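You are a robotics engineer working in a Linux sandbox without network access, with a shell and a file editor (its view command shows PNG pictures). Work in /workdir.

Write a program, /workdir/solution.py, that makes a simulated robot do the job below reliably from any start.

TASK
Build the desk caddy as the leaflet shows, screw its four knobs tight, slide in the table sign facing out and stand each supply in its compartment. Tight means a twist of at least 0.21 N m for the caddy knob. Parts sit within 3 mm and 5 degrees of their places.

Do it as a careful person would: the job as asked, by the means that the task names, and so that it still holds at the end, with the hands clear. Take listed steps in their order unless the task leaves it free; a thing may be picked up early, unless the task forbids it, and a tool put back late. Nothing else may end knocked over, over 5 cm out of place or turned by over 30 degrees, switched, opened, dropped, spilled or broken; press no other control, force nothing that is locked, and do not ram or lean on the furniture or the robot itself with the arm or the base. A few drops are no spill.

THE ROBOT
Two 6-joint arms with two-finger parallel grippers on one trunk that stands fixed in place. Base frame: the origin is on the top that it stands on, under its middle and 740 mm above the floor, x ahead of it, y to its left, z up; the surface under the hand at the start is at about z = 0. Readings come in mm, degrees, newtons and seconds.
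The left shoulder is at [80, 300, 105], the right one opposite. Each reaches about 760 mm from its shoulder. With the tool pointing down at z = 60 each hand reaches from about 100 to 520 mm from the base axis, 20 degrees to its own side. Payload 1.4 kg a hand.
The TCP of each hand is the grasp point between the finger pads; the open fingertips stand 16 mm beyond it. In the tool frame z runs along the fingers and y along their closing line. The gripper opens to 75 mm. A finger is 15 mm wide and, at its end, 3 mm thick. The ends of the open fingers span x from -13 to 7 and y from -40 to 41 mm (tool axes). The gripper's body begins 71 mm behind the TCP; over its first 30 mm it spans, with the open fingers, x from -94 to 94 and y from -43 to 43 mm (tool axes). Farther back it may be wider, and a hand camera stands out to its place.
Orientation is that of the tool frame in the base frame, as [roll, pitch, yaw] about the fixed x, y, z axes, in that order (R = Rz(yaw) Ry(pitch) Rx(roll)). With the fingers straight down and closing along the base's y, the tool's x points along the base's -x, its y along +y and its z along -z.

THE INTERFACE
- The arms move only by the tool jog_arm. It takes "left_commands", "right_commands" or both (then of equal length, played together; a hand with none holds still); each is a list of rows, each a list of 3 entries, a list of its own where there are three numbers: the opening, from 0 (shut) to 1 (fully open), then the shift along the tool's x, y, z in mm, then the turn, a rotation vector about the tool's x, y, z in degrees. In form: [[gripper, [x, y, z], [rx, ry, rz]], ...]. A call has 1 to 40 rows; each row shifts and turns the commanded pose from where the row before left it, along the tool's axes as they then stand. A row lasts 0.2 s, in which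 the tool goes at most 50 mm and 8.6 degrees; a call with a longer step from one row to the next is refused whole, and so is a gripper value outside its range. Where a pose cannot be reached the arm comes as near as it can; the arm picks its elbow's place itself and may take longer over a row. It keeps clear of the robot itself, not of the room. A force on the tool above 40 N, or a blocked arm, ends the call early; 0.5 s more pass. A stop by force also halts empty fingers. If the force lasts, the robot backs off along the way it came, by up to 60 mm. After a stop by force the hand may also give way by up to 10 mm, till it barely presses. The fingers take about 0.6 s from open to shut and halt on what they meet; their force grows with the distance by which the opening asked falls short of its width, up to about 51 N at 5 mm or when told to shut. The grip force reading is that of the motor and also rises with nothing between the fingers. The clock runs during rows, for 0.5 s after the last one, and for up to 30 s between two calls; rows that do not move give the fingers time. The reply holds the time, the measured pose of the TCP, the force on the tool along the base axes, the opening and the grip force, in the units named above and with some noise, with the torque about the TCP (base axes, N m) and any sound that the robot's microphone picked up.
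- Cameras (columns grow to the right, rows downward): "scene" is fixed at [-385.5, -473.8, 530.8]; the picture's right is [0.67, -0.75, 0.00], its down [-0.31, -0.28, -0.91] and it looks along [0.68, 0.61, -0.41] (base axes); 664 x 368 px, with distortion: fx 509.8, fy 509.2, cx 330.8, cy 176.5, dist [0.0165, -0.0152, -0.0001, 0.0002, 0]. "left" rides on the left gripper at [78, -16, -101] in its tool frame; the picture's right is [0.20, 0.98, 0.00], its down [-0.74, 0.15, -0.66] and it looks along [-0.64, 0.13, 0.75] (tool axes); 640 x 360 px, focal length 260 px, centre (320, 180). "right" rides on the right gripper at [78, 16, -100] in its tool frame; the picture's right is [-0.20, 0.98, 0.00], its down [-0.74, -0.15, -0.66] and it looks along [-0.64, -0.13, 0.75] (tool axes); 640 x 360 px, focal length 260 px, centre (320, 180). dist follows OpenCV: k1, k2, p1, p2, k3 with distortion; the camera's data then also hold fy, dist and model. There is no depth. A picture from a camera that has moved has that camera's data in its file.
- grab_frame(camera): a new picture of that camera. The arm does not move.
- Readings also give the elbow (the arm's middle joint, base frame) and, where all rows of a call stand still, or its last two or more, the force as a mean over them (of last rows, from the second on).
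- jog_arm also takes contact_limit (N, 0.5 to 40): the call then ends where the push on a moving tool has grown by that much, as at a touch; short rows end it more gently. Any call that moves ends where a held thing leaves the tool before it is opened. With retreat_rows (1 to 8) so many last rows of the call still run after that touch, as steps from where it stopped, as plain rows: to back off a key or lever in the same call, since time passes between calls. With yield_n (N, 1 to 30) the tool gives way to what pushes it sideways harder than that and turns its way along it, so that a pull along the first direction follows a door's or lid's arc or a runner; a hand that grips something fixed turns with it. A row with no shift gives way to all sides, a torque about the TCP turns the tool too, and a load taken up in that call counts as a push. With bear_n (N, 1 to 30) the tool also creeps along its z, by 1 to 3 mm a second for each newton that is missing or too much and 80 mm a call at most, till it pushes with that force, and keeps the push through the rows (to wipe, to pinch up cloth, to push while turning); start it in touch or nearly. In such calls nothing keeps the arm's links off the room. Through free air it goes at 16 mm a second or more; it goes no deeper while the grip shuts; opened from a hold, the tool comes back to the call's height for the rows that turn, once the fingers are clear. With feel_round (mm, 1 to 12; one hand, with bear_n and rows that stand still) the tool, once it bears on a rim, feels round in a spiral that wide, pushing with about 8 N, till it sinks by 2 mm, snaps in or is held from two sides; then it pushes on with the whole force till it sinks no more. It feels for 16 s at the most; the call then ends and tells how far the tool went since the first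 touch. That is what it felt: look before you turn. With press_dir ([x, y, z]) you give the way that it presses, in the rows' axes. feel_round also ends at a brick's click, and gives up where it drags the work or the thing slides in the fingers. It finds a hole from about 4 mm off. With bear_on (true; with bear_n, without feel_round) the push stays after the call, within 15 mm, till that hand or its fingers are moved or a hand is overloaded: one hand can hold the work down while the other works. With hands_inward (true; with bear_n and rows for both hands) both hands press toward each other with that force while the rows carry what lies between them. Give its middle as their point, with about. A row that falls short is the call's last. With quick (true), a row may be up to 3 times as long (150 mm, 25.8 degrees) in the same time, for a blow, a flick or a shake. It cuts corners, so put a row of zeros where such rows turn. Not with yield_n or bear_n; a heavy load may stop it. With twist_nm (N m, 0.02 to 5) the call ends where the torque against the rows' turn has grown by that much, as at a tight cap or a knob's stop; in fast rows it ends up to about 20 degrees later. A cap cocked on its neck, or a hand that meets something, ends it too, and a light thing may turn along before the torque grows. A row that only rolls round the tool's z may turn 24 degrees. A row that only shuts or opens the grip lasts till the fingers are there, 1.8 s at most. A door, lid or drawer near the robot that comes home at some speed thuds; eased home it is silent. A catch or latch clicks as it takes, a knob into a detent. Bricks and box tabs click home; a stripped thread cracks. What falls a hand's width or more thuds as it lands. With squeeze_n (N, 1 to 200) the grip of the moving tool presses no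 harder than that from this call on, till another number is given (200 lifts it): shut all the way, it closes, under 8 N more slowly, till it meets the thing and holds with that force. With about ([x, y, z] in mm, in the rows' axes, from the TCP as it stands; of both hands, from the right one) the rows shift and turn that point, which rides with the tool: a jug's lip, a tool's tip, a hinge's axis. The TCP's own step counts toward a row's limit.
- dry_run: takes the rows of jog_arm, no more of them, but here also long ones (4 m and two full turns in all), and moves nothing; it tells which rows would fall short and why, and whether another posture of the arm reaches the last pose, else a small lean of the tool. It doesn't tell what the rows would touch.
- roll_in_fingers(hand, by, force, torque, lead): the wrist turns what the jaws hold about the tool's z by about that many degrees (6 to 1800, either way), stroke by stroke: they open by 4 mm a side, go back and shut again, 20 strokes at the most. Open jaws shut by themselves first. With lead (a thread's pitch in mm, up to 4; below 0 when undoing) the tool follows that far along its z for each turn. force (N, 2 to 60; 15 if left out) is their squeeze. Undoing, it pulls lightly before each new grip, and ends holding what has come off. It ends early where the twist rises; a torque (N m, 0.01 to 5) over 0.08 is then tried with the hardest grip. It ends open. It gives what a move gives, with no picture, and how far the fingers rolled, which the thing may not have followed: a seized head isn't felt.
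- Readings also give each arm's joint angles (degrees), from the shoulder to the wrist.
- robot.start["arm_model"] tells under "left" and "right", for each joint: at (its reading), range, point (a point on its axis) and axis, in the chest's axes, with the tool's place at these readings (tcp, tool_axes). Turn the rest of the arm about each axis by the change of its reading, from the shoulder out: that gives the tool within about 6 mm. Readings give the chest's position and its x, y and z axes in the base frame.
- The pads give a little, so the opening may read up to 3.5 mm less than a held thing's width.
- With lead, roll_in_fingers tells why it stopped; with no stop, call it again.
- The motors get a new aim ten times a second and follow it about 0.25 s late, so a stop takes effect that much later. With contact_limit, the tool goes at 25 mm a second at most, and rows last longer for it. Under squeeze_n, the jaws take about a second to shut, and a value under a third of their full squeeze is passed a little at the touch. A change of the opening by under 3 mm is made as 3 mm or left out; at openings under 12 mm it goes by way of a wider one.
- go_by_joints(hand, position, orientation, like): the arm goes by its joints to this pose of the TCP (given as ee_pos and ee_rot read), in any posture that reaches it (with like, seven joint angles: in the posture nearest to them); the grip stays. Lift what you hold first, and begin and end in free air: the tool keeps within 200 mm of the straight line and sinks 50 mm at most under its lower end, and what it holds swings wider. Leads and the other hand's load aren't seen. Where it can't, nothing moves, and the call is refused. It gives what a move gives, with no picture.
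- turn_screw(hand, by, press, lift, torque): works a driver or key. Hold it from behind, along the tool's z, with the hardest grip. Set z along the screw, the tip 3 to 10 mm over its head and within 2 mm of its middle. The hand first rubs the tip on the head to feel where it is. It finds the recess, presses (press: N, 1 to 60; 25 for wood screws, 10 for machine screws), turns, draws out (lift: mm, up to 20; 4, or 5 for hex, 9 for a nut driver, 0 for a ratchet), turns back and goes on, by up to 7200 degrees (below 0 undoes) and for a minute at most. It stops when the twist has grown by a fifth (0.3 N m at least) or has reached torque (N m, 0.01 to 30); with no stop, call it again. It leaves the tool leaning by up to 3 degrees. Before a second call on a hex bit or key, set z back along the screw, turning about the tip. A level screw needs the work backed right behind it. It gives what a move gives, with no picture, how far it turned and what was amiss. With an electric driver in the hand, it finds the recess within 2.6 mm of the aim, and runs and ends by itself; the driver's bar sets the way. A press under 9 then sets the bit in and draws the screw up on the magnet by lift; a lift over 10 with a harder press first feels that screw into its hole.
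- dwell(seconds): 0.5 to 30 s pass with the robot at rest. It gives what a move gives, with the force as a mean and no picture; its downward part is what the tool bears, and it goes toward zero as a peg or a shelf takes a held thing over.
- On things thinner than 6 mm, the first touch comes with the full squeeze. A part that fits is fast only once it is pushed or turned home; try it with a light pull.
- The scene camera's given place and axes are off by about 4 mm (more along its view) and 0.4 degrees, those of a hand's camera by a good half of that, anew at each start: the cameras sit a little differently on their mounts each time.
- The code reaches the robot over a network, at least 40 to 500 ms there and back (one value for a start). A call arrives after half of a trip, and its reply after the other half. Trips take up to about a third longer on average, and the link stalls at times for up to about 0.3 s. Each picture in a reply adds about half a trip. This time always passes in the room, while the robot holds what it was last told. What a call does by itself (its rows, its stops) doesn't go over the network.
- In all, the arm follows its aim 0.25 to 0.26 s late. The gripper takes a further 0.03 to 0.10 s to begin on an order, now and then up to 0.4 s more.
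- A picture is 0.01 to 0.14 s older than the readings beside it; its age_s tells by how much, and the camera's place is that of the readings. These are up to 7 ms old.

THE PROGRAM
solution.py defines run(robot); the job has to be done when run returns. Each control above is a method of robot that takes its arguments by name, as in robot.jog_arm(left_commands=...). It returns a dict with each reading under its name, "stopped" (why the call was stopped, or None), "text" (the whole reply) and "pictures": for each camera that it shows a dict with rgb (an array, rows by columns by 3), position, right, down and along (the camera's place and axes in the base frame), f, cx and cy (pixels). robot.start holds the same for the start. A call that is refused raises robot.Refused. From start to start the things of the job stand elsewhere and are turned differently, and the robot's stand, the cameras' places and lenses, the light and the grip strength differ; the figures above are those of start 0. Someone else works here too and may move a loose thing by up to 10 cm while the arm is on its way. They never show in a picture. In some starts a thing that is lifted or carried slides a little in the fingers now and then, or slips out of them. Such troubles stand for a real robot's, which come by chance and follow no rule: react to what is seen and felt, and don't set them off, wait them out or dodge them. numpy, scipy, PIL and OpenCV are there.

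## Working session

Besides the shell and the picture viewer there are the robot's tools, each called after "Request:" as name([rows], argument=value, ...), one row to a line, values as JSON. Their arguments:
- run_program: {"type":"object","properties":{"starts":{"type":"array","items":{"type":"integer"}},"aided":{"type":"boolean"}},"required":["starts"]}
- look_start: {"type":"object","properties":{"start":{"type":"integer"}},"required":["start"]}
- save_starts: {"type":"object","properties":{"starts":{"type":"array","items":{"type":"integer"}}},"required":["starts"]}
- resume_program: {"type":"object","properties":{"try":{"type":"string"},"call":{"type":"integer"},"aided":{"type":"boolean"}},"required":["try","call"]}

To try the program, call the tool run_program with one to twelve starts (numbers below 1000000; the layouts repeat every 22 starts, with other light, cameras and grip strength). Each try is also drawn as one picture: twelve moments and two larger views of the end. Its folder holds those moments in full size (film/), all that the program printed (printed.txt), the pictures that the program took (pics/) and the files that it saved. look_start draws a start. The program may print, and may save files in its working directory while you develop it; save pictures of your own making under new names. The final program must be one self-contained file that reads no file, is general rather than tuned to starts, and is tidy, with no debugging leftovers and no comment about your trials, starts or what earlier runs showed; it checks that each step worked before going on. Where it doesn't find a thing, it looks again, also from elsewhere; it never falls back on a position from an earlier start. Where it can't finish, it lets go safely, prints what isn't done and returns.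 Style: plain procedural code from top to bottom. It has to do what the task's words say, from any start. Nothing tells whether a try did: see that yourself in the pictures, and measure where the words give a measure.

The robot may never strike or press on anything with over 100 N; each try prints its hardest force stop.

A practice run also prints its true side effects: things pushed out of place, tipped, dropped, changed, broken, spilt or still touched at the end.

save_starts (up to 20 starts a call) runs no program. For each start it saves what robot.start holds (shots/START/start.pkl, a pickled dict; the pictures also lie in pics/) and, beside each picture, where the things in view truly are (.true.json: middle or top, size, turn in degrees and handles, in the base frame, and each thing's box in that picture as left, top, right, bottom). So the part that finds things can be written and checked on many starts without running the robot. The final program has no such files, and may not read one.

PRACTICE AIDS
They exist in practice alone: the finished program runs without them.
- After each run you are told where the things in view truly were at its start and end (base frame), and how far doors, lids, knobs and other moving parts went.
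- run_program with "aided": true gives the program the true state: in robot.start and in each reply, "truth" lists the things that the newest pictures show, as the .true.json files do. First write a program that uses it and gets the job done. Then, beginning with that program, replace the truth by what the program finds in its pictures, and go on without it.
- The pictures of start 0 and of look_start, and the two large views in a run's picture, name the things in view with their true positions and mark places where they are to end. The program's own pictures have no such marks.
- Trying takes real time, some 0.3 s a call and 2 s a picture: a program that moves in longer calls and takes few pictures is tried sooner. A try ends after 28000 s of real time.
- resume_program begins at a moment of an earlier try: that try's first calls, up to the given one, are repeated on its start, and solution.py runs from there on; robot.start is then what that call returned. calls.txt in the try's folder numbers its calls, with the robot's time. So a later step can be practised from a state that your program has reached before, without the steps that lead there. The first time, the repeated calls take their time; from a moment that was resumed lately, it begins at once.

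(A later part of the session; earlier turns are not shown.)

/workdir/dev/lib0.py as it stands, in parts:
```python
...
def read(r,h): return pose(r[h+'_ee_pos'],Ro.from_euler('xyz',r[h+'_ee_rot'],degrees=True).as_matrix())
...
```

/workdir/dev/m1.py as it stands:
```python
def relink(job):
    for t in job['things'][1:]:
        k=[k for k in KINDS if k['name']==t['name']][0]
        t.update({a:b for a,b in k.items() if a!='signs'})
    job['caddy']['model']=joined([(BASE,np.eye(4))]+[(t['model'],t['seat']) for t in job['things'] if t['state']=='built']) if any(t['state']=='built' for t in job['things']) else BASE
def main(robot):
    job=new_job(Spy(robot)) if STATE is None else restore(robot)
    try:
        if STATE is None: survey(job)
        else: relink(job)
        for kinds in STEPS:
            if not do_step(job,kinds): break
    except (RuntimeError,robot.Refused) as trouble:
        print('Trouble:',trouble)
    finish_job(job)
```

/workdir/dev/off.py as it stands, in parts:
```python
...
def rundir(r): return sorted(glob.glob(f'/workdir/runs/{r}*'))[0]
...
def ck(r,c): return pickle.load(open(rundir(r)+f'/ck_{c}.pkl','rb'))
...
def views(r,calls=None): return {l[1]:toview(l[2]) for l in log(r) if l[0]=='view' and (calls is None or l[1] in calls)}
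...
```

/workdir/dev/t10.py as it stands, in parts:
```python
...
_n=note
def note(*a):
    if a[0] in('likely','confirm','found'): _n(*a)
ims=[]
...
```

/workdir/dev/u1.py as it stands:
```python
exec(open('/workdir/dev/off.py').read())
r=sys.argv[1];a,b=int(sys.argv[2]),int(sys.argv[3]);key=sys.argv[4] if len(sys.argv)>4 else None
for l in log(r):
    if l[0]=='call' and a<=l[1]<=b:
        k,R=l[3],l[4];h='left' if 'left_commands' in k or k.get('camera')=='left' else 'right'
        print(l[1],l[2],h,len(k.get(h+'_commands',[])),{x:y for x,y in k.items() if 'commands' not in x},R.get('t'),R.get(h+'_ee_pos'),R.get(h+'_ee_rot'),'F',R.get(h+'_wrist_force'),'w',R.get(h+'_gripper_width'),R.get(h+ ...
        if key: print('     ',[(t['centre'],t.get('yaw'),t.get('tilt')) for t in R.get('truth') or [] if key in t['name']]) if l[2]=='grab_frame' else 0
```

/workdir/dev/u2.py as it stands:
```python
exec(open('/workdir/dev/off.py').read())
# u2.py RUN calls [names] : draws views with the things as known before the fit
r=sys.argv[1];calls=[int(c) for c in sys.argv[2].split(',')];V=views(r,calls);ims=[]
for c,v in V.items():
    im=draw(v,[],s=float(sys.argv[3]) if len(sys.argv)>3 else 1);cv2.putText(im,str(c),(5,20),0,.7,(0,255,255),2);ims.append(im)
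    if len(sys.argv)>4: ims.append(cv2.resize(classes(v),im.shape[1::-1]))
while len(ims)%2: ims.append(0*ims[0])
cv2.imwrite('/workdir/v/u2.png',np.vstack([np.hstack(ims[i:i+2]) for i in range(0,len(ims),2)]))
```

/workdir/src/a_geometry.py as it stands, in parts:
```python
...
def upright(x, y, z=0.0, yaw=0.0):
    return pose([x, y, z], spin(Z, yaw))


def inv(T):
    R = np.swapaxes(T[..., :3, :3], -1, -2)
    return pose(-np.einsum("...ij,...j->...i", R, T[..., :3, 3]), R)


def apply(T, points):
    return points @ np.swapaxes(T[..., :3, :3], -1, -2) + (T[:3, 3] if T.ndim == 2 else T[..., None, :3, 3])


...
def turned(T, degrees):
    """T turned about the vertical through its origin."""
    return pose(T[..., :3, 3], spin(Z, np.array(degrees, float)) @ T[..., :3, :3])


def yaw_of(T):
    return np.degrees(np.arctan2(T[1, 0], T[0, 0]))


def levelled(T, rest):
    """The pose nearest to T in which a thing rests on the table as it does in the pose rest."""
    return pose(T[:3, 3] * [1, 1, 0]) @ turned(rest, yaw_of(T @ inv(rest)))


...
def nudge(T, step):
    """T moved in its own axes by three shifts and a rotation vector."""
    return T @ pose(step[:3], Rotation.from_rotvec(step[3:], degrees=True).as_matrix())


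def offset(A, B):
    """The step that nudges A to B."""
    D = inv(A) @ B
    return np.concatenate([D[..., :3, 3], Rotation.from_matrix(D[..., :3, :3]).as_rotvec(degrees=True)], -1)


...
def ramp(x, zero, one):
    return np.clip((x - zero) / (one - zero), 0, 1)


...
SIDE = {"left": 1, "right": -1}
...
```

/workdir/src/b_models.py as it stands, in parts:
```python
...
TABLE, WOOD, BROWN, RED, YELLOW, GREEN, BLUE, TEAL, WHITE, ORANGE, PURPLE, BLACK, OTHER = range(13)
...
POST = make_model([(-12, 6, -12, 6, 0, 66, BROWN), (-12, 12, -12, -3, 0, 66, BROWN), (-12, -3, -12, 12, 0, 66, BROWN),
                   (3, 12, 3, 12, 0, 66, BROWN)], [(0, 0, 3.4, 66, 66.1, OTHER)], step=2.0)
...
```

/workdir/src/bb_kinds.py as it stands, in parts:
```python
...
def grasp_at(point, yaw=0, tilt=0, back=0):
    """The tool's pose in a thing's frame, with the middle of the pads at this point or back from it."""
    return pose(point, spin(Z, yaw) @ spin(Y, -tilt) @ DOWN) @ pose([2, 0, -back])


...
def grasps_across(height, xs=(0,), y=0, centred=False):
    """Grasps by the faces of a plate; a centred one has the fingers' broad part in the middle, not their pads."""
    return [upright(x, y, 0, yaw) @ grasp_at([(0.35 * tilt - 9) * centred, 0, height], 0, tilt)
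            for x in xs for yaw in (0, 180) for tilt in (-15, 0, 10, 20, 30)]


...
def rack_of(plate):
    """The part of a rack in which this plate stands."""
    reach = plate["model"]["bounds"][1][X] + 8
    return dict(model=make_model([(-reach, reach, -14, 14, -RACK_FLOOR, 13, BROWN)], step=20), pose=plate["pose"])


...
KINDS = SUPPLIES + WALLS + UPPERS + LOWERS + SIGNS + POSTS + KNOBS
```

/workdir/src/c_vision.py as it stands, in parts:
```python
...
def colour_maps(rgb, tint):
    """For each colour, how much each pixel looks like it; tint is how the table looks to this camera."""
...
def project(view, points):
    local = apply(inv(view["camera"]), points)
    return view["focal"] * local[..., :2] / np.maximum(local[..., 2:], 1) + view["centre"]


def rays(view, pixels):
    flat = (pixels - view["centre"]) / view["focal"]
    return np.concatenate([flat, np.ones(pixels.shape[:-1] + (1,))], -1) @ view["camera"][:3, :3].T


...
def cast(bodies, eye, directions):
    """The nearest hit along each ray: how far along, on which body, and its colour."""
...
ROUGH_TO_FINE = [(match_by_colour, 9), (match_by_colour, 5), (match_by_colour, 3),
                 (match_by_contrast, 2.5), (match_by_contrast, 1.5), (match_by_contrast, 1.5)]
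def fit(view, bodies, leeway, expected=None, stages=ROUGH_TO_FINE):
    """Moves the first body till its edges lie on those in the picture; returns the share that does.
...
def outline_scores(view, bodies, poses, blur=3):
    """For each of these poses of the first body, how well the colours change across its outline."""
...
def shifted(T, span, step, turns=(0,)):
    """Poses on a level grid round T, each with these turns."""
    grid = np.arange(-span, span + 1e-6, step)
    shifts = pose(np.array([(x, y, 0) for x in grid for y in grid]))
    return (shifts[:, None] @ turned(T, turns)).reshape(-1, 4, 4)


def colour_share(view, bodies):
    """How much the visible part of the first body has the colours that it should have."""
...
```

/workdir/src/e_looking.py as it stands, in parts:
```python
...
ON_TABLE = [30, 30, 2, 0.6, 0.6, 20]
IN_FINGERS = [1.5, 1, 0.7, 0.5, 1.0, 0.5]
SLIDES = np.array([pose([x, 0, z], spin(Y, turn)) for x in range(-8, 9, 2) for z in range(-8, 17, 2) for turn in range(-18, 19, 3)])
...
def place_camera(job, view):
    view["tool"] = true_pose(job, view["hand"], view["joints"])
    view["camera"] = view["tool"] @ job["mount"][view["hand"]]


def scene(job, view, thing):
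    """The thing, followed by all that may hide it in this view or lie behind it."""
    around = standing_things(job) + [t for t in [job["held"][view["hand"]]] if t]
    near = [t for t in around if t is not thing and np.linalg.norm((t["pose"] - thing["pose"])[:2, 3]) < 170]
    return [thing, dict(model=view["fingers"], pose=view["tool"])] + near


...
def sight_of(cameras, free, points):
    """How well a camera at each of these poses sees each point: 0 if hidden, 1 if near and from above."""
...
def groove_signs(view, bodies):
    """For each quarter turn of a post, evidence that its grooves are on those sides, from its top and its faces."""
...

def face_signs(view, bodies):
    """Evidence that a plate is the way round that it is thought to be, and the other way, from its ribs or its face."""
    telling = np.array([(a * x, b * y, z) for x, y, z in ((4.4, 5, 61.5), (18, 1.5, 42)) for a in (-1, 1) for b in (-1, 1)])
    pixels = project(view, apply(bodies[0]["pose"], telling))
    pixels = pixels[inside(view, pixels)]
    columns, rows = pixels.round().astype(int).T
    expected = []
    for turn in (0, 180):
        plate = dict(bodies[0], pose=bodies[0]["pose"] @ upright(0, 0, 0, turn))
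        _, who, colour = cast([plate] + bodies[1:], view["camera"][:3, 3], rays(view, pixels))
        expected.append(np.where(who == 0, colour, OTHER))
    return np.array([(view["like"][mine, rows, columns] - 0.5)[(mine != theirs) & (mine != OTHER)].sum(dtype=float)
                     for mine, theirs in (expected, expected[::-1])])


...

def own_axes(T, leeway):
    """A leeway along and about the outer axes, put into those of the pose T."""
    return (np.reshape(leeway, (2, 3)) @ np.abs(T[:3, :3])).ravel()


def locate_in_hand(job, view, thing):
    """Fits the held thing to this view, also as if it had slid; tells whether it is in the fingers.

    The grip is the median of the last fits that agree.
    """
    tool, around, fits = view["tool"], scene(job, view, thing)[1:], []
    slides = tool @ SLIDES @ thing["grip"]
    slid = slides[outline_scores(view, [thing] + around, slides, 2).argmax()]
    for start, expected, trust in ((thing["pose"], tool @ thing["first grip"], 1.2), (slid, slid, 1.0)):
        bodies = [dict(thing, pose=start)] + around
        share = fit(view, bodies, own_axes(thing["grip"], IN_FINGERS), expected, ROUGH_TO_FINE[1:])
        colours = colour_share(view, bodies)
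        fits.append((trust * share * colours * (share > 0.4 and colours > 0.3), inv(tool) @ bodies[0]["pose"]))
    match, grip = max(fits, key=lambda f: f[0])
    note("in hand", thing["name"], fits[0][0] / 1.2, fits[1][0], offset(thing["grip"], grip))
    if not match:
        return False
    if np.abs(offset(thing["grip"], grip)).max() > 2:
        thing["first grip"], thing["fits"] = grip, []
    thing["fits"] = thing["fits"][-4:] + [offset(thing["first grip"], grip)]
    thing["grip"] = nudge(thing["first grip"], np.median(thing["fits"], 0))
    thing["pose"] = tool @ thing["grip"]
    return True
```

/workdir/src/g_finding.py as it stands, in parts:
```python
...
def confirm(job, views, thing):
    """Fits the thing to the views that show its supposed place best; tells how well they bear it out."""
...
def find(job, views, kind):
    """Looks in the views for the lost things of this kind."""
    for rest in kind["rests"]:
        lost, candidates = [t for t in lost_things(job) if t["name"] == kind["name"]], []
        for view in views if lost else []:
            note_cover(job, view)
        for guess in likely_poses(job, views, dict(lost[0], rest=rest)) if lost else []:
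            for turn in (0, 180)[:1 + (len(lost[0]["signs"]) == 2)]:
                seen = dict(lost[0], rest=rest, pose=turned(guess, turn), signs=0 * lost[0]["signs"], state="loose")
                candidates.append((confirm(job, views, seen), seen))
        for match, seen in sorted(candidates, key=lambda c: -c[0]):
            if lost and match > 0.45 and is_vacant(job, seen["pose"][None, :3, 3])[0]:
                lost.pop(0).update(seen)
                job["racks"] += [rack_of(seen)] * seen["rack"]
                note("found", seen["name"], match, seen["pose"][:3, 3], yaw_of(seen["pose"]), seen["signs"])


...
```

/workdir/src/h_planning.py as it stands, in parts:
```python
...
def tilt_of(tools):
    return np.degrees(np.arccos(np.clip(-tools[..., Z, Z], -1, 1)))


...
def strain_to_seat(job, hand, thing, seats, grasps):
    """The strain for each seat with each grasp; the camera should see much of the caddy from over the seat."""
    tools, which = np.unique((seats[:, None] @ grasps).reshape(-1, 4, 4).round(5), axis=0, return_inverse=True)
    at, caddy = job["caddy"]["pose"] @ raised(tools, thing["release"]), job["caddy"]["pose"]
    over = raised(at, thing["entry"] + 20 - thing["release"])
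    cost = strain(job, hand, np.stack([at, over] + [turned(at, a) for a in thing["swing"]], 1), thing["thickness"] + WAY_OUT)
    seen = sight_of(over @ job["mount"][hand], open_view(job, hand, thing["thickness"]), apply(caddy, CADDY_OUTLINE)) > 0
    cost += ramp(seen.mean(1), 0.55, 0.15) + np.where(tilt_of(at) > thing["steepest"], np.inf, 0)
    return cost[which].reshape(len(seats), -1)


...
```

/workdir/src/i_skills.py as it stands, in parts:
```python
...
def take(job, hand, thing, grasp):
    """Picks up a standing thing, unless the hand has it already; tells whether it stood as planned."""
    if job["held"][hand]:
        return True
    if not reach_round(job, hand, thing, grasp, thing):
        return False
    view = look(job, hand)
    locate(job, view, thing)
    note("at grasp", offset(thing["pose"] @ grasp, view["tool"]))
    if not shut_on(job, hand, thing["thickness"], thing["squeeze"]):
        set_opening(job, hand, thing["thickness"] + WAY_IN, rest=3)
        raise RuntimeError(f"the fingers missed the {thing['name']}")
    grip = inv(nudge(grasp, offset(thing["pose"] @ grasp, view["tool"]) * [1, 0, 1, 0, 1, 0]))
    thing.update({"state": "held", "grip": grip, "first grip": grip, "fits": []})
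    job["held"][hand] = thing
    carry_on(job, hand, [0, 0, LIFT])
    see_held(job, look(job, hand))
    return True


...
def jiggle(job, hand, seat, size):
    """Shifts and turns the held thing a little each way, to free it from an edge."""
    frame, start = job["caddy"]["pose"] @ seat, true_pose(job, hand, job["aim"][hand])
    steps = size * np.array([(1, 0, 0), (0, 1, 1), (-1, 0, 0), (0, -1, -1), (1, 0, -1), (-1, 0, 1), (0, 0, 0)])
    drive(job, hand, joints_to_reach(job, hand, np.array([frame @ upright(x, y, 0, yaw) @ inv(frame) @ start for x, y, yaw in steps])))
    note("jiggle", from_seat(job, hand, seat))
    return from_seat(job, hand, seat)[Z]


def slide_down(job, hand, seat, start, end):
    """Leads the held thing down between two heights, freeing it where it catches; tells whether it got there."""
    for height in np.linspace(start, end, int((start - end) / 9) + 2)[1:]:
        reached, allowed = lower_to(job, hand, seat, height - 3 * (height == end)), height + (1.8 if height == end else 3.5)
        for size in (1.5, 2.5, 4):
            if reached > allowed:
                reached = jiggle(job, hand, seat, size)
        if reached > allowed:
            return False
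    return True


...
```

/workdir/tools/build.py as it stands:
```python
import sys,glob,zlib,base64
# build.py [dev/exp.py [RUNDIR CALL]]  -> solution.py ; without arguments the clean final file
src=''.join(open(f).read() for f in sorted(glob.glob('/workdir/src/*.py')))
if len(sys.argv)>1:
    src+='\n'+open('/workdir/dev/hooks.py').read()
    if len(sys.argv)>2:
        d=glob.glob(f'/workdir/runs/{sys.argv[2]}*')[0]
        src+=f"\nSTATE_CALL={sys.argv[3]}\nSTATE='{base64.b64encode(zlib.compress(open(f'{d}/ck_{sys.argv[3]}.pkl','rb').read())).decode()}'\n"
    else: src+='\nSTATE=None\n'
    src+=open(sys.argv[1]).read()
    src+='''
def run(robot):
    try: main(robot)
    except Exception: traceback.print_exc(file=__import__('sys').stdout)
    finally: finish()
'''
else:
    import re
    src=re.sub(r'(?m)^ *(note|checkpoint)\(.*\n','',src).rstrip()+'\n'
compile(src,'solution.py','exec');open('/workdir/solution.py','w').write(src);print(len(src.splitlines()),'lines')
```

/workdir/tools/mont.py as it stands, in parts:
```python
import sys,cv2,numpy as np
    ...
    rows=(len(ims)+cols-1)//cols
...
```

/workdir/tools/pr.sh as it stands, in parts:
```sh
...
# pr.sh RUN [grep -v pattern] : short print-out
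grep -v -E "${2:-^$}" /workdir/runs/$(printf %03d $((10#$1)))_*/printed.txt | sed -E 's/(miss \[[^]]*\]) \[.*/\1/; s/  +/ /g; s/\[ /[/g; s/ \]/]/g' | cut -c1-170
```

View /workdir/v/u3.png

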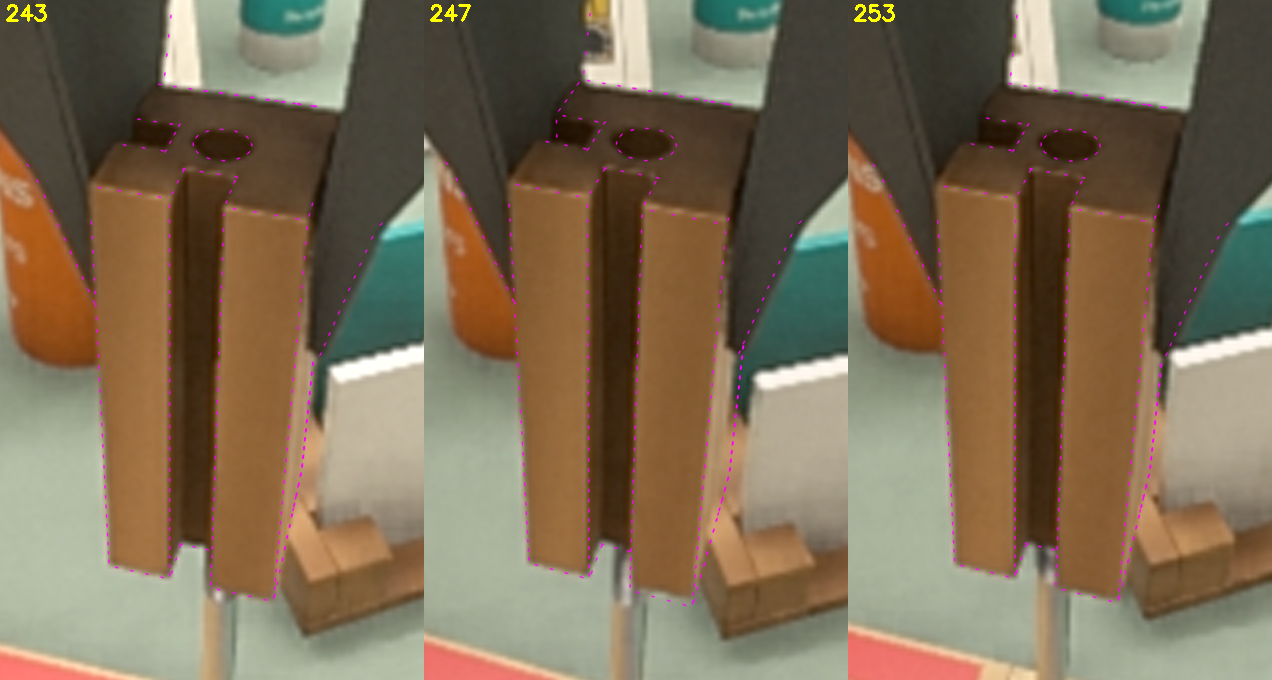

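```bash
cd /workdir && sed -n 1360,1379p runs/027_start13/printed.txt | sed -E 's/  +/ /g' | cut -c1-120; grep -E "found" runs/027_start13/printed.txt | cut -c1-100; python3 dev/u1.py 027_start13 351 358 yellow | cut -c1-200; python3 dev/u2.py 027_start13 351,354,357,453 1
```

```text
[349 633s] choice build left yellow wall 0.6 10.0 [54. -0.] 90.0
[351 637s] signs [ 0.98 -0.29]
[351 637s] locate yellow wall 0.87 0.88 [10.31 -1.58 -1.71 -2.48 0.22 -0.58]
[352 638s] CHECKPOINT before red wall
[352 638s] direct red wall 0.61
[352 638s] choice build left yellow wall 0.61 10.0 [54. -0.] 90.0
[354 639s] signs [ 0.98 -0.52]
[354 639s] locate yellow wall 0.71 0.88 [-10.62 2.46 -2.2 2.95 0.28 0.35]
[355 641s] CHECKPOINT before red wall
[355 641s] direct red wall 0.61
[355 641s] choice build left yellow wall 0.61 10.0 [54. -0.] 90.0
[357 642s] signs [ 0.98 -0.79]
[357 642s] locate yellow wall 0.71 0.88 [-4.65 -0.47 -1.81 -1.17 -0.33 -0.4 ]
[357 642s] reach miss [ 1.65 5.64 -30.64 0.98 0.29 0.92]
[359 645s] signs [ 0.98 -1.79]
[359 645s] locate yellow wall 0.34 0.85 [ 3.7 -1.26 2.34 1.32 0.22 3. ]
[359 645s] signs [ 0.98 -1.79]
[359 645s] locate yellow wall 0.34 0.85 [ 3.73 -1.22 2.31 1.31 0.21 2.96]
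Trouble: the yellow wall is not where it was
[360 648s] CHECKPOINT before red wall
[93 175s] found crayon tube 0.64 [351.57 -70.86   0.  ] -0.0 [0.]
[93 175s] found glue stick 0.82 [ 162.18 -358.22    0.  ] -0.0 [0.]
[93 175s] found pencil tube 0.89 [  92.32 -168.14    0.  ] -0.0 [0.]
[93 175s] found red wall 0.87 [194.54 211.27   5.  ] -88.92 [ 0.53 -0.19]
[93 175s] found yellow wall 0.84 [281.74 209.78   5.  ] 90.48 [ 0.   -0.29]
[93 175s] found green wall 0.86 [327.04 209.95   5.  ] -90.04 [1.16 0.  ]
[93 175s] found blue wall 0.59 [238.59 210.14   5.  ] -89.38 [ 1.68 -0.32]
[93 175s] found upper divider 0.67 [ 290.15 -150.27    5.  ] -89.27 [0.]
[93 175s] found table sign 0.78 [ 182.22 -151.88    5.  ] -89.67 [-0.44 -1.52]
[93 175s] found post 0.92 [270.36 448.45   0.  ] 84.73 [ 3.43  2.3  -0.5   0.63]
[93 175s] found post 0.86 [349.82 328.8    0.  ] 8.45 [ 0.98  0.07 -0.8   0.11]
[93 175s] found post 0.85 [297.94 312.66   0.  ] -117.63 [ 2.86  0.41 -0.6   1.85]
[93 175s] found post 0.8 [389.88 237.41   0.  ] 55.11 [ 1.09  0.59 -0.3   0.2 ]
[93 175s] found knob 0.78 [114.11 154.74   0.  ] 0.0 [0.]
[93 175s] found knob 0.77 [ 233.82 -296.6     0.  ] -0.0 [0.]
[93 175s] found knob 0.65 [320.28  76.88   0.  ] 0.0 [0.]
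[93 175s] found knob 0.51 [ 432.22 -275.93    0.  ] 0.0 [0.]
[111 246s] found lower divider 0.87 [ 247.49 -151.64    5.  ] -89.58 [0.]
[373 676s] found yellow wall 0.79 [281.37 211.04   5.  ] -89.43 [ 1.33 -0.71]
351 grab_frame left 0 {'camera': 'left'} None None None F None w None None None []
      [([294.0, 205.0, 36.0], -90.0, 0)]
352 jog_arm left 2 {} 638.1 [292.2, 206.7, 107.8] [177.4, 11.0, 95.3] F [3.0, -2.5, 2.4] w 28.5 0.1 None []
353 jog_arm left 2 {} 639.3 [286.3, 218.8, 107.0] [175.8, 11.6, 94.6] F [1.9, -1.5, 1.7] w 28.5 0.0 None []
354 grab_frame left 0 {'camera': 'left'} None None None F None w None None None []
      [([294.0, 205.0, 36.0], -90.0, 0)]
355 jog_arm left 2 {} 640.8 [286.3, 218.9, 106.9] [175.8, 11.6, 94.6] F [1.9, -2.5, 2.1] w 28.5 0.0 None []
356 jog_arm left 2 {} 641.9 [289.6, 211.8, 101.4] [178.1, 11.3, 94.9] F [-4.5, 3.1, -3.1] w 28.5 0.1 None []
357 grab_frame left 0 {'camera': 'left'} None None None F None w None None None []
      [([294.0, 205.0, 36.0], -90.0, 0)]
358 jog_arm left 9 {} 644.8 [290.0, 197.1, 66.7] [177.1, 11.8, 94.3] F [0.0, 1.2, 3.0] w 28.5 0.1 None []
```

View /workdir/v/u2.png

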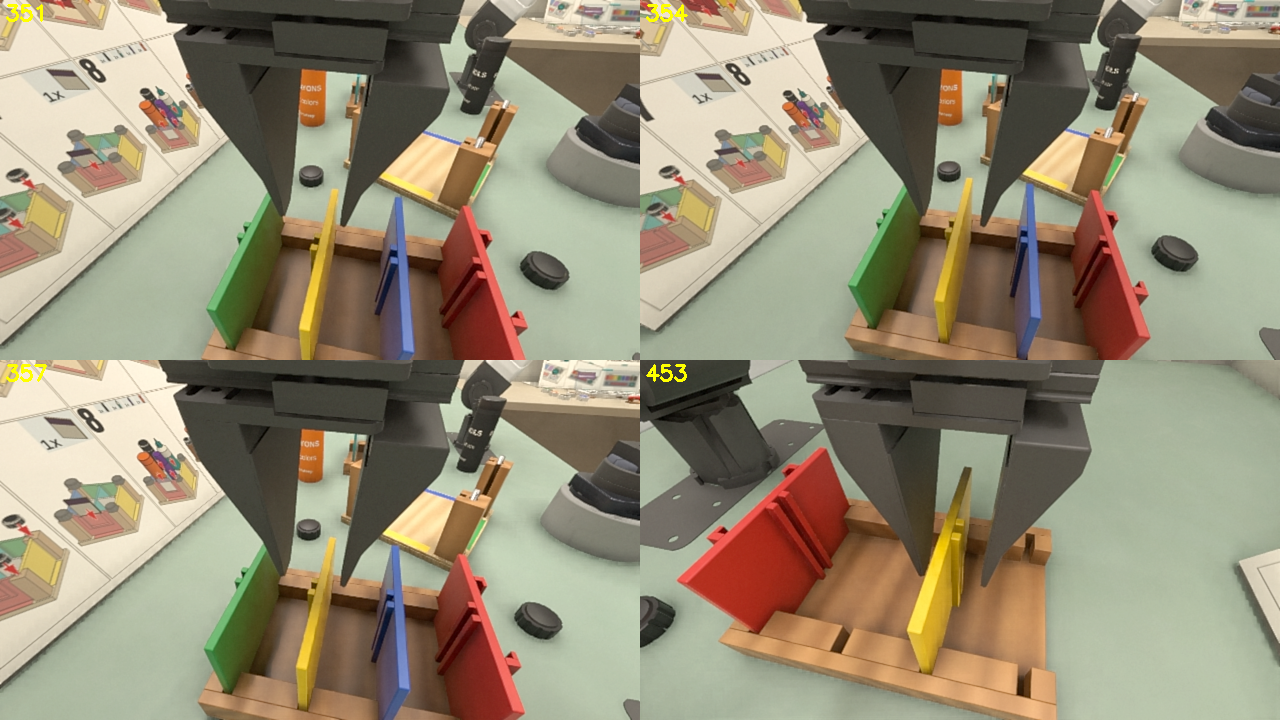

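```bash
cd /workdir && python3 - <<'EOF'
import re
def sub(f,a,b,n=1):
    s=open(f).read();assert a in s,(f,a);open(f,'w').write(s.replace(a,b) if n==0 else s.replace(a,b,n))
# notes go to a file
sub('dev/hooks.py','''def note(*a):
    print(f"[{DEV['calls']} {DEV['t']:.0f}s]",*[round(float(x),2) if isinstance(x,(float,np.floating)) else x for x in a])''','''import builtins
NOTES=open('notes.txt','w')
def note(*a):
    builtins.print(f"[{DEV['calls']} {DEV['t']:.0f}s]",*[round(float(x),2) if isinstance(x,(float,np.floating)) else x for x in a],file=NOTES,flush=True)
def print(*a):
    note(*a);builtins.print(f"[{DEV['calls']}]",*a)''')
s=open('src/e_looking.py').read()
a=s.index('def face_signs');b=s.index('def own_axes')
s=s[:a]+'''def face_signs(view, ways, around):
    """Evidence for each of two ways round of a plate, from the patches where they would look different."""
    outline = np.vstack([project(view, apply(way["pose"], way["model"]["points"])) for way in ways])
    (u0, v0), (u1, v1) = np.clip([outline.min(0), outline.max(0)], 0, np.array(view["rgb"].shape[1::-1]) - 1).astype(int)
    rows, columns = np.mgrid[v0:v1 + 1, u0:u1 + 1]
    directions, expected = rays(view, np.stack([columns, rows], -1).reshape(-1, 2)), []
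    for way in ways:
        _, who, colour = cast([way] + around, view["camera"][:3, 3], directions)
        expected.append(np.where(who == 0, colour, OTHER).reshape(rows.shape))
    differ = ndimage.binary_opening(expected[0] != expected[1], np.ones((2, 2)))
    return np.array([(view["like"][mine, rows, columns] - 0.5)[differ & (mine != OTHER)].sum(dtype=float) / 30 for mine in expected])


def has_heading(thing):
    return len(thing["model"]["low"]) > 0 or thing["rest"][Z, Z] < 0.9


def fit_on_table(view, thing, around, span, turn=0):
    """A copy of the thing, turned about its own upright, at the pose within span that fits the view best."""
    flip = upright(0, 0, 0, turn)
    seen = dict(thing, pose=thing["pose"] @ flip, rest=thing["rest"] @ flip)
    turns = range(-45, 45, 9) if thing["model"] is POST else range(-20, 21, 4)
    stages = [(span, 8, range(-42, 43, 6), 6)] * (span > 40) + [(min(span, 28), 4, turns, 4)] * (span > 10) + [(4, 1.5, (-3, 0, 3), 2)]
    for reach, step, angles, blur in stages:
        poses = shifted(seen["pose"], reach, step, angles if has_heading(thing) else [0])
        seen["pose"] = poses[outline_scores(view, [seen] + around, poses, blur).argmax()]
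    leeway = own_axes(seen["rest"], ON_TABLE) * [1, 1, 1, 1, 1, 1 if len(thing["model"]["low"]) else 1e-3]
    seen["share"] = fit(view, [seen] + around, leeway, levelled(seen["pose"], seen["rest"]), ROUGH_TO_FINE[1:])
    return seen


def locate(job, view, thing, span=6):
    """Fits a standing thing to this view within span of where it was; tells how well it matches, 0 if it is not there."""
    around = scene(job, view, thing)[1:] + [rack_of(thing)] * thing["rack"]
    seen, count = fit_on_table(view, thing, around, span), len(thing["signs"])
    if count > 1:
        if count == 2:
            signs = face_signs(view, [seen, fit_on_table(view, thing, around, span, 180)], around)
        else:
            signs = groove_signs(view, [seen] + around) * min(1.0, 200 / np.linalg.norm((view["camera"] - seen["pose"])[:3, 3])) ** 2
        note("signs", signs, thing["signs"])
        signs += thing["signs"] * (np.abs(offset(thing["pose"], seen["pose"])) < 25).all()
        if signs.argmax():
            seen = fit_on_table(view, seen, around, 12, 360 / count * signs.argmax())
        seen["signs"] = np.roll(signs, -signs.argmax())
    colours = colour_share(view, [seen] + around)
    note("locate", thing["name"], seen["share"], colours, offset(thing["pose"], seen["pose"]))
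    if seen["share"] < 0.4 or colours < 0.3:
        return 0
    thing.update(seen)
    return seen["share"] * colours


'''+s[b:]
a=s.index('def locate_in_hand')
s=s[:a]+'''def locate_in_hand(job, view, thing):
    """Fits the held thing to this view, also as if it had slid; tells whether it is in the fingers.

    Between flat pads it can only shift in their plane and turn about their closing line.
    The grip is the median of the last fits that agree.
    """
    tool, around, fits = view["tool"], scene(job, view, thing)[1:], []
    slides = tool @ SLIDES @ thing["flat grip"]
    slid = slides[outline_scores(view, [thing] + around, slides, 2).argmax()]
    for start, expected, rough in ((thing["pose"], tool @ thing["flat grip"], ROUGH_TO_FINE[2:3]), (slid, slid, ROUGH_TO_FINE[1:3])):
        bodies = [dict(thing, pose=start)] + around
        fit(view, bodies, own_axes(thing["grip"], IN_FINGERS) * own_axes(thing["grip"], [1, 0.3, 1, 0.2, 1, 0.2]), expected, rough)
        share = fit(view, bodies, own_axes(thing["grip"], IN_FINGERS), expected, ROUGH_TO_FINE[3:])
        colours = colour_share(view, bodies)
        fits.append((share * colours * (share > 0.4 and colours > 0.3), inv(tool) @ bodies[0]["pose"]))
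    match, grip = fits[int(fits[1][0] > 1.2 * fits[0][0])]
    note("in hand", thing["name"], fits[0][0], fits[1][0], offset(thing["grip"], grip), offset(thing["flat grip"], grip))
    if not match:
        return False
    if np.abs(offset(thing["grip"], grip)).max() > 2:
        thing["flat grip"], thing["fits"] = flat_grip(inv(thing["flat grip"]), inv(grip)), []
    thing["fits"] = thing["fits"][-4:] + [offset(thing["flat grip"], grip)]
    thing["grip"] = nudge(thing["flat grip"], np.median(thing["fits"], 0))
    thing["pose"] = tool @ thing["grip"]
    return True


def flat_grip(grasp, found):
    """A thing's pose in the tool frame, by the grasp nearest to the found one that has the pads flat as in the given one."""
    return inv(nudge(grasp, offset(grasp, found) * [1, 0, 1, 0, 1, 0]))
'''
open('src/e_looking.py','w').write(s)
sub('src/i_skills.py','''    grip = inv(nudge(grasp, offset(thing["pose"] @ grasp, view["tool"]) * [1, 0, 1, 0, 1, 0]))
    thing.update({"state": "held", "grip": grip, "first grip": grip, "fits": []})''','''    grip = flat_grip(grasp, inv(thing["pose"]) @ view["tool"])
    thing.update({"state": "held", "grip": grip, "flat grip": grip, "fits": []})''')
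sub('src/i_skills.py','for size in (1.5, 2.5, 4):','for size in (2.5, 5, 7):')
sub('src/i_skills.py','steps = size * np.array([(1, 0, 0), (0, 1, 1), (-1, 0, 0), (0, -1, -1), (1, 0, -1), (-1, 0, 1), (0, 0, 0)])','steps = size * np.array([(1, 0, 0), (0, 1, 0.4), (-1, 0, 0), (0, -1, -0.4), (0.7, 0.7, -0.4), (-0.7, -0.7, 0.4), (0.3, 0.3, 0), (0, 0, 0)])')
sub('src/g_finding.py','''            for turn in (0, 180)[:1 + (len(lost[0]["signs"]) == 2)]:
                seen = dict(lost[0], rest=rest, pose=turned(guess, turn), signs=0 * lost[0]["signs"], state="loose")
                candidates.append((confirm(job, views, seen), seen))
''','''            seen = dict(lost[0], rest=rest, pose=guess, signs=0 * lost[0]["signs"], state="loose")
            candidates.append((confirm(job, views, seen), seen))
''')
EOF
cat > dev/u4.py <<'EOF'
exec(open('/workdir/dev/off.py').read())
# span of the finger under the top of a wall
poly=np.array([(7.06,13.37),(7.96,-14.79),(9.02,-53.5),(-44.9,-40.5),(-9.22,10.79),(2.97,17.01),(7.06,13.37)])
P=np.vstack([np.linspace(a,b,200) for a,b in zip(poly,poly[1:])]);P=np.c_[P[:,0],0*P[:,0],P[:,1]]
for h in (50,48):
  for tilt in (-15,0,10,20,30):
    W=apply(grasp_at([0,0,h],0,tilt),P);W=W[W[:,2]<62];print(h,tilt,W[:,0].min().round(1),W[:,0].max().round(1),'centre',((W[:,0].min()+W[:,0].max())/2).round(1),'lowest',W[:,2].min().round(1))
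EOF
python3 dev/u4.py; cat dev/t10.py | head -30
```

```text
50 -15 -12.2 32.7 centre 10.3 lowest 34.9
50 0 -9.9 23.0 centre 6.6 lowest 33.0
50 10 -12.2 18.9 centre 3.3 lowest 32.4
50 20 -15.0 15.6 centre 0.3 lowest 32.3
50 30 -18.6 13.1 centre -2.7 lowest 32.8
48 -15 -12.2 35.1 centre 11.5 lowest 32.9
48 0 -9.9 24.4 centre 7.2 lowest 31.0
48 10 -12.6 19.8 centre 3.6 lowest 30.4
48 20 -15.8 16.2 centre 0.2 lowest 30.3
48 30 -19.8 13.3 centre -3.2 lowest 30.8
exec(open('/workdir/dev/off.py').read())
_n=note
def note(*a):
    if a[0] in('likely','confirm','found'): _n(*a)
ims=[]
for n in map(int,sys.argv[1].split(',')):
    old,V=old_survey(f'025_start{n}');job=pickle.load(open(f'dev/job{n}.pkl','rb'));t=next(t for t in job['things'] if t['name']=='table sign');t['state']='lost'
    find(job,V,SIGNS[0]);tr=[u for u in run_truth(f'025_start{n}') if 'sign' in u['name']][0];print(tr['centre'])
    P=np.array([tr['centre']],float);S=[clear_sight(v,P)[0] for v in V];print(np.round(S,2))
    for k in np.argsort(S)[::-1][:6]:
        v=V[k]
        if S[k]==0: ims.append(np.zeros((384,192,3),np.uint8));continue
        u=np.array([639,359])-project(v,P)[0];im=draw(v,[],3,(u[0],u[1],32,32));c=cv2.resize(classes(v),None,fx=3,fy=3,interpolation=0)[max(0,int((u[1]-32)*3)):int((u[1]+32)*3),max(0,int((u[0]-32)*3)):int((u[0]+32)*3)]
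        ims.append(cv2.resize(np.vstack([im,c]),(192,384)))
cv2.imwrite('v/a.png',np.vstack([np.hstack(ims[i:i+6]) for i in range(0,len(ims),6)]))
```

```bash
cd /workdir && python3 - <<'EOF'
def sub(f,a,b):
    s=open(f).read();assert a in s,(f,a);open(f,'w').write(s.replace(a,b,1))
sub('src/bb_kinds.py','''    return [upright(x, y, 0, yaw) @ grasp_at([(0.35 * tilt - 9) * centred, 0, height], 0, tilt)
            for x in xs for yaw in (0, 180) for tilt in (-15, 0, 10, 20, 30)]''','''    return [upright(x, y, 0, yaw) @ grasp_at([(0.32 * tilt - 6.6) * centred, 0, height], 0, tilt)
            for x in xs for yaw in (0, 180) for tilt in (-15, 0, 10, 20, 30)[centred:]]''')
sub('src/h_planning.py','''    cost += ramp(seen.mean(1), 0.55, 0.15) + np.where(tilt_of(at) > thing["steepest"], np.inf, 0)''','''    cost += 2 * ramp(seen.mean(1), 0.5, 0.15) + np.where((tilt_of(at) > thing["steepest"]) | (seen.mean(1) < 0.15), np.inf, 0)''')
EOF
cat > dev/u5.py <<'EOF'
exec(open('/workdir/dev/off.py').read())
import time
_n=note;OUT=[]
def note(*a): OUT.append(a)
def relinked(job):
    for t in job['things'][1:]: t.update({a:b for a,b in [k for k in KINDS if k['name']==t['name']][0].items() if a!='signs'})
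    return job
for r in sys.argv[1:]:
    cks=sorted(int(f.split('_')[-1][:-4]) for f in glob.glob(rundir(r)+'/ck_*.pkl'));job=relinked(ck(r,cks[0]));job['held']=dict.fromkeys(SIDE)
    V=views(r,range(0,cks[0]))
    for v in V.values(): v['like']=colour_maps(v['rgb'],job['tint'][v['hand']]);place_camera(job,v)
    V={c:v for c,v in V.items() if v['hand'] in job['hands']}
    if r.endswith('13'): V.update(views(r,[351,354,357,359]))
    for t in job['things']:
        if len(t['signs'])!=2 or t['state']!='loose': continue
        if yaw_of(t['pose'])>0: t['pose']=t['pose']@upright(0,0,0,180)
        res=[];t0=time.time()
        for c,v in V.items():
            if sight_of(v['camera'],v['free'],apply(t['pose'],np.array(t['model']['bounds']))).min()>0.1 or (c>300 and 'yel' in t['name']):
                OUT.clear();u=dict(t,signs=np.zeros(2));job2=dict(job,things=[x for x in job['things'] if x is not t]);m=locate(job2,v,u,12)
                if m: s=OUT[0][1];res.append(s[0]-s[1])
        print(r,t['name'],np.round(res,1),round((time.time()-t0)/max(1,len(res)),2))
EOF
python3 dev/u5.py 027_start13 027_start0 027_start1
```

```text
027_start13 red wall [ 0.2  2.9  0.9  4.7  0.5  6.7 14.2  6.6  5.3  3.6] 0.17
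027_start13 yellow wall [-5.9  0.2 -0.  -0.2  0.1  0.1  0.   0.5 -8.9 -0.6 -0.7  8.8  1.3 16.   5. ] 0.19
027_start13 green wall [0.2 0.1 0.  0.9 0.3 0.5 0.8 0. ] 0.16
027_start13 blue wall [0.8 0.2 0.2 0.9 0.2 2.3 1.6 1.1 1.3] 0.17
027_start13 table sign [ 3.4 11.9 12.9  0.4  3.1  1.5  5.   4.   7.   6.6 32.5  6.2  1.2  7.4  7.4  3.6] 0.13
027_start0 red wall [ 7.1  1.2  0.2  1.2  1.2 10.   1.3  1.7  0.4  1.7  1.5  4.5  3.5] 0.16
027_start0 yellow wall [ 0.   0.3  0.1  0.9 -0.   0.2  2.2 -0.1 -0.1  0.3  0.4] 0.17
027_start0 green wall [9.1 0.3 0.3 0.1 0.  0.  0.2 0.5 0. ] 0.14
027_start0 blue wall [ 2.3  1.   0.   0.1  0.4  0.5  1.   0.2  4.  -0.4  0.2  1.5  0.2] 0.15
027_start0 table sign [ 6.8  7.7  5.7  5.2 -2.7 -0.8 33.5 20.1  9.8 30.7  9.2] 0.14
027_start1 red wall [ 2.6  0.2  0.7 -0.3  1.8  3.1  5.5  2.8] 0.19
027_start1 yellow wall [-0.1  0.   1.   1.2  0.3  1.4  3.9  0.7 -0. ] 0.16
027_start1 green wall [ 0.5  0.4  0.   1.3 -1.8  0.  -0.2  2.7  0.4] 0.16
027_start1 blue wall [ 0.5  0.   0.3  0.  -0.1  1.2  0.  -0.  -0.   0.9  0.   2. ] 0.17
027_start1 table sign [ 2.3 13.8 22.4 13.1  1.5  2.5  2.8  3.   1.2  1.2] 0.12
```

```bash
cd /workdir && python3 - <<'EOF'
def sub(f,a,b):
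    s=open(f).read();assert a in s,(f,a);open(f,'w').write(s.replace(a,b,1))
sub('src/e_looking.py','''            signs = groove_signs(view, [seen] + around) * min(1.0, 200 / np.linalg.norm((view["camera"] - seen["pose"])[:3, 3])) ** 2
''','''            signs = groove_signs(view, [seen] + around)
        signs = np.maximum(signs - signs.max(), -3) * min(1.0, 200 / np.linalg.norm((view["camera"] - seen["pose"])[:3, 3])) ** 2
''')
EOF
python3 tools/build.py dev/m1.py; cat > tools/ev.sh <<'EOF'
#!/bin/bash
# ev.sh RUNDIR [pattern] : main events
grep -E "${2:-Trouble|choice|STOPPED|seated|width|Traceback|Error}" /workdir/runs/$1/notes.txt | sed -E 's/  +/ /g; s/\[ /[/g; s/ \]/]/g' | cut -c1-${3:-130}
EOF
cat > tools/nt.sh <<'EOF'
#!/bin/bash
# nt.sh RUNDIR FROM TO [exclude pattern] : notes between two calls
awk -v a=$2 -v b=$3 '{c=substr($1,2)+0; if(c>=a&&c<=b) print}' /workdir/runs/$1/notes.txt | grep -v -E "${4:-^$}" | sed -E 's/  +/ /g; s/\[ /[/g; s/ \]/]/g' | cut -c1-${5:-150}
EOF
chmod +x tools/*.sh
```

```text
1931 lines
```

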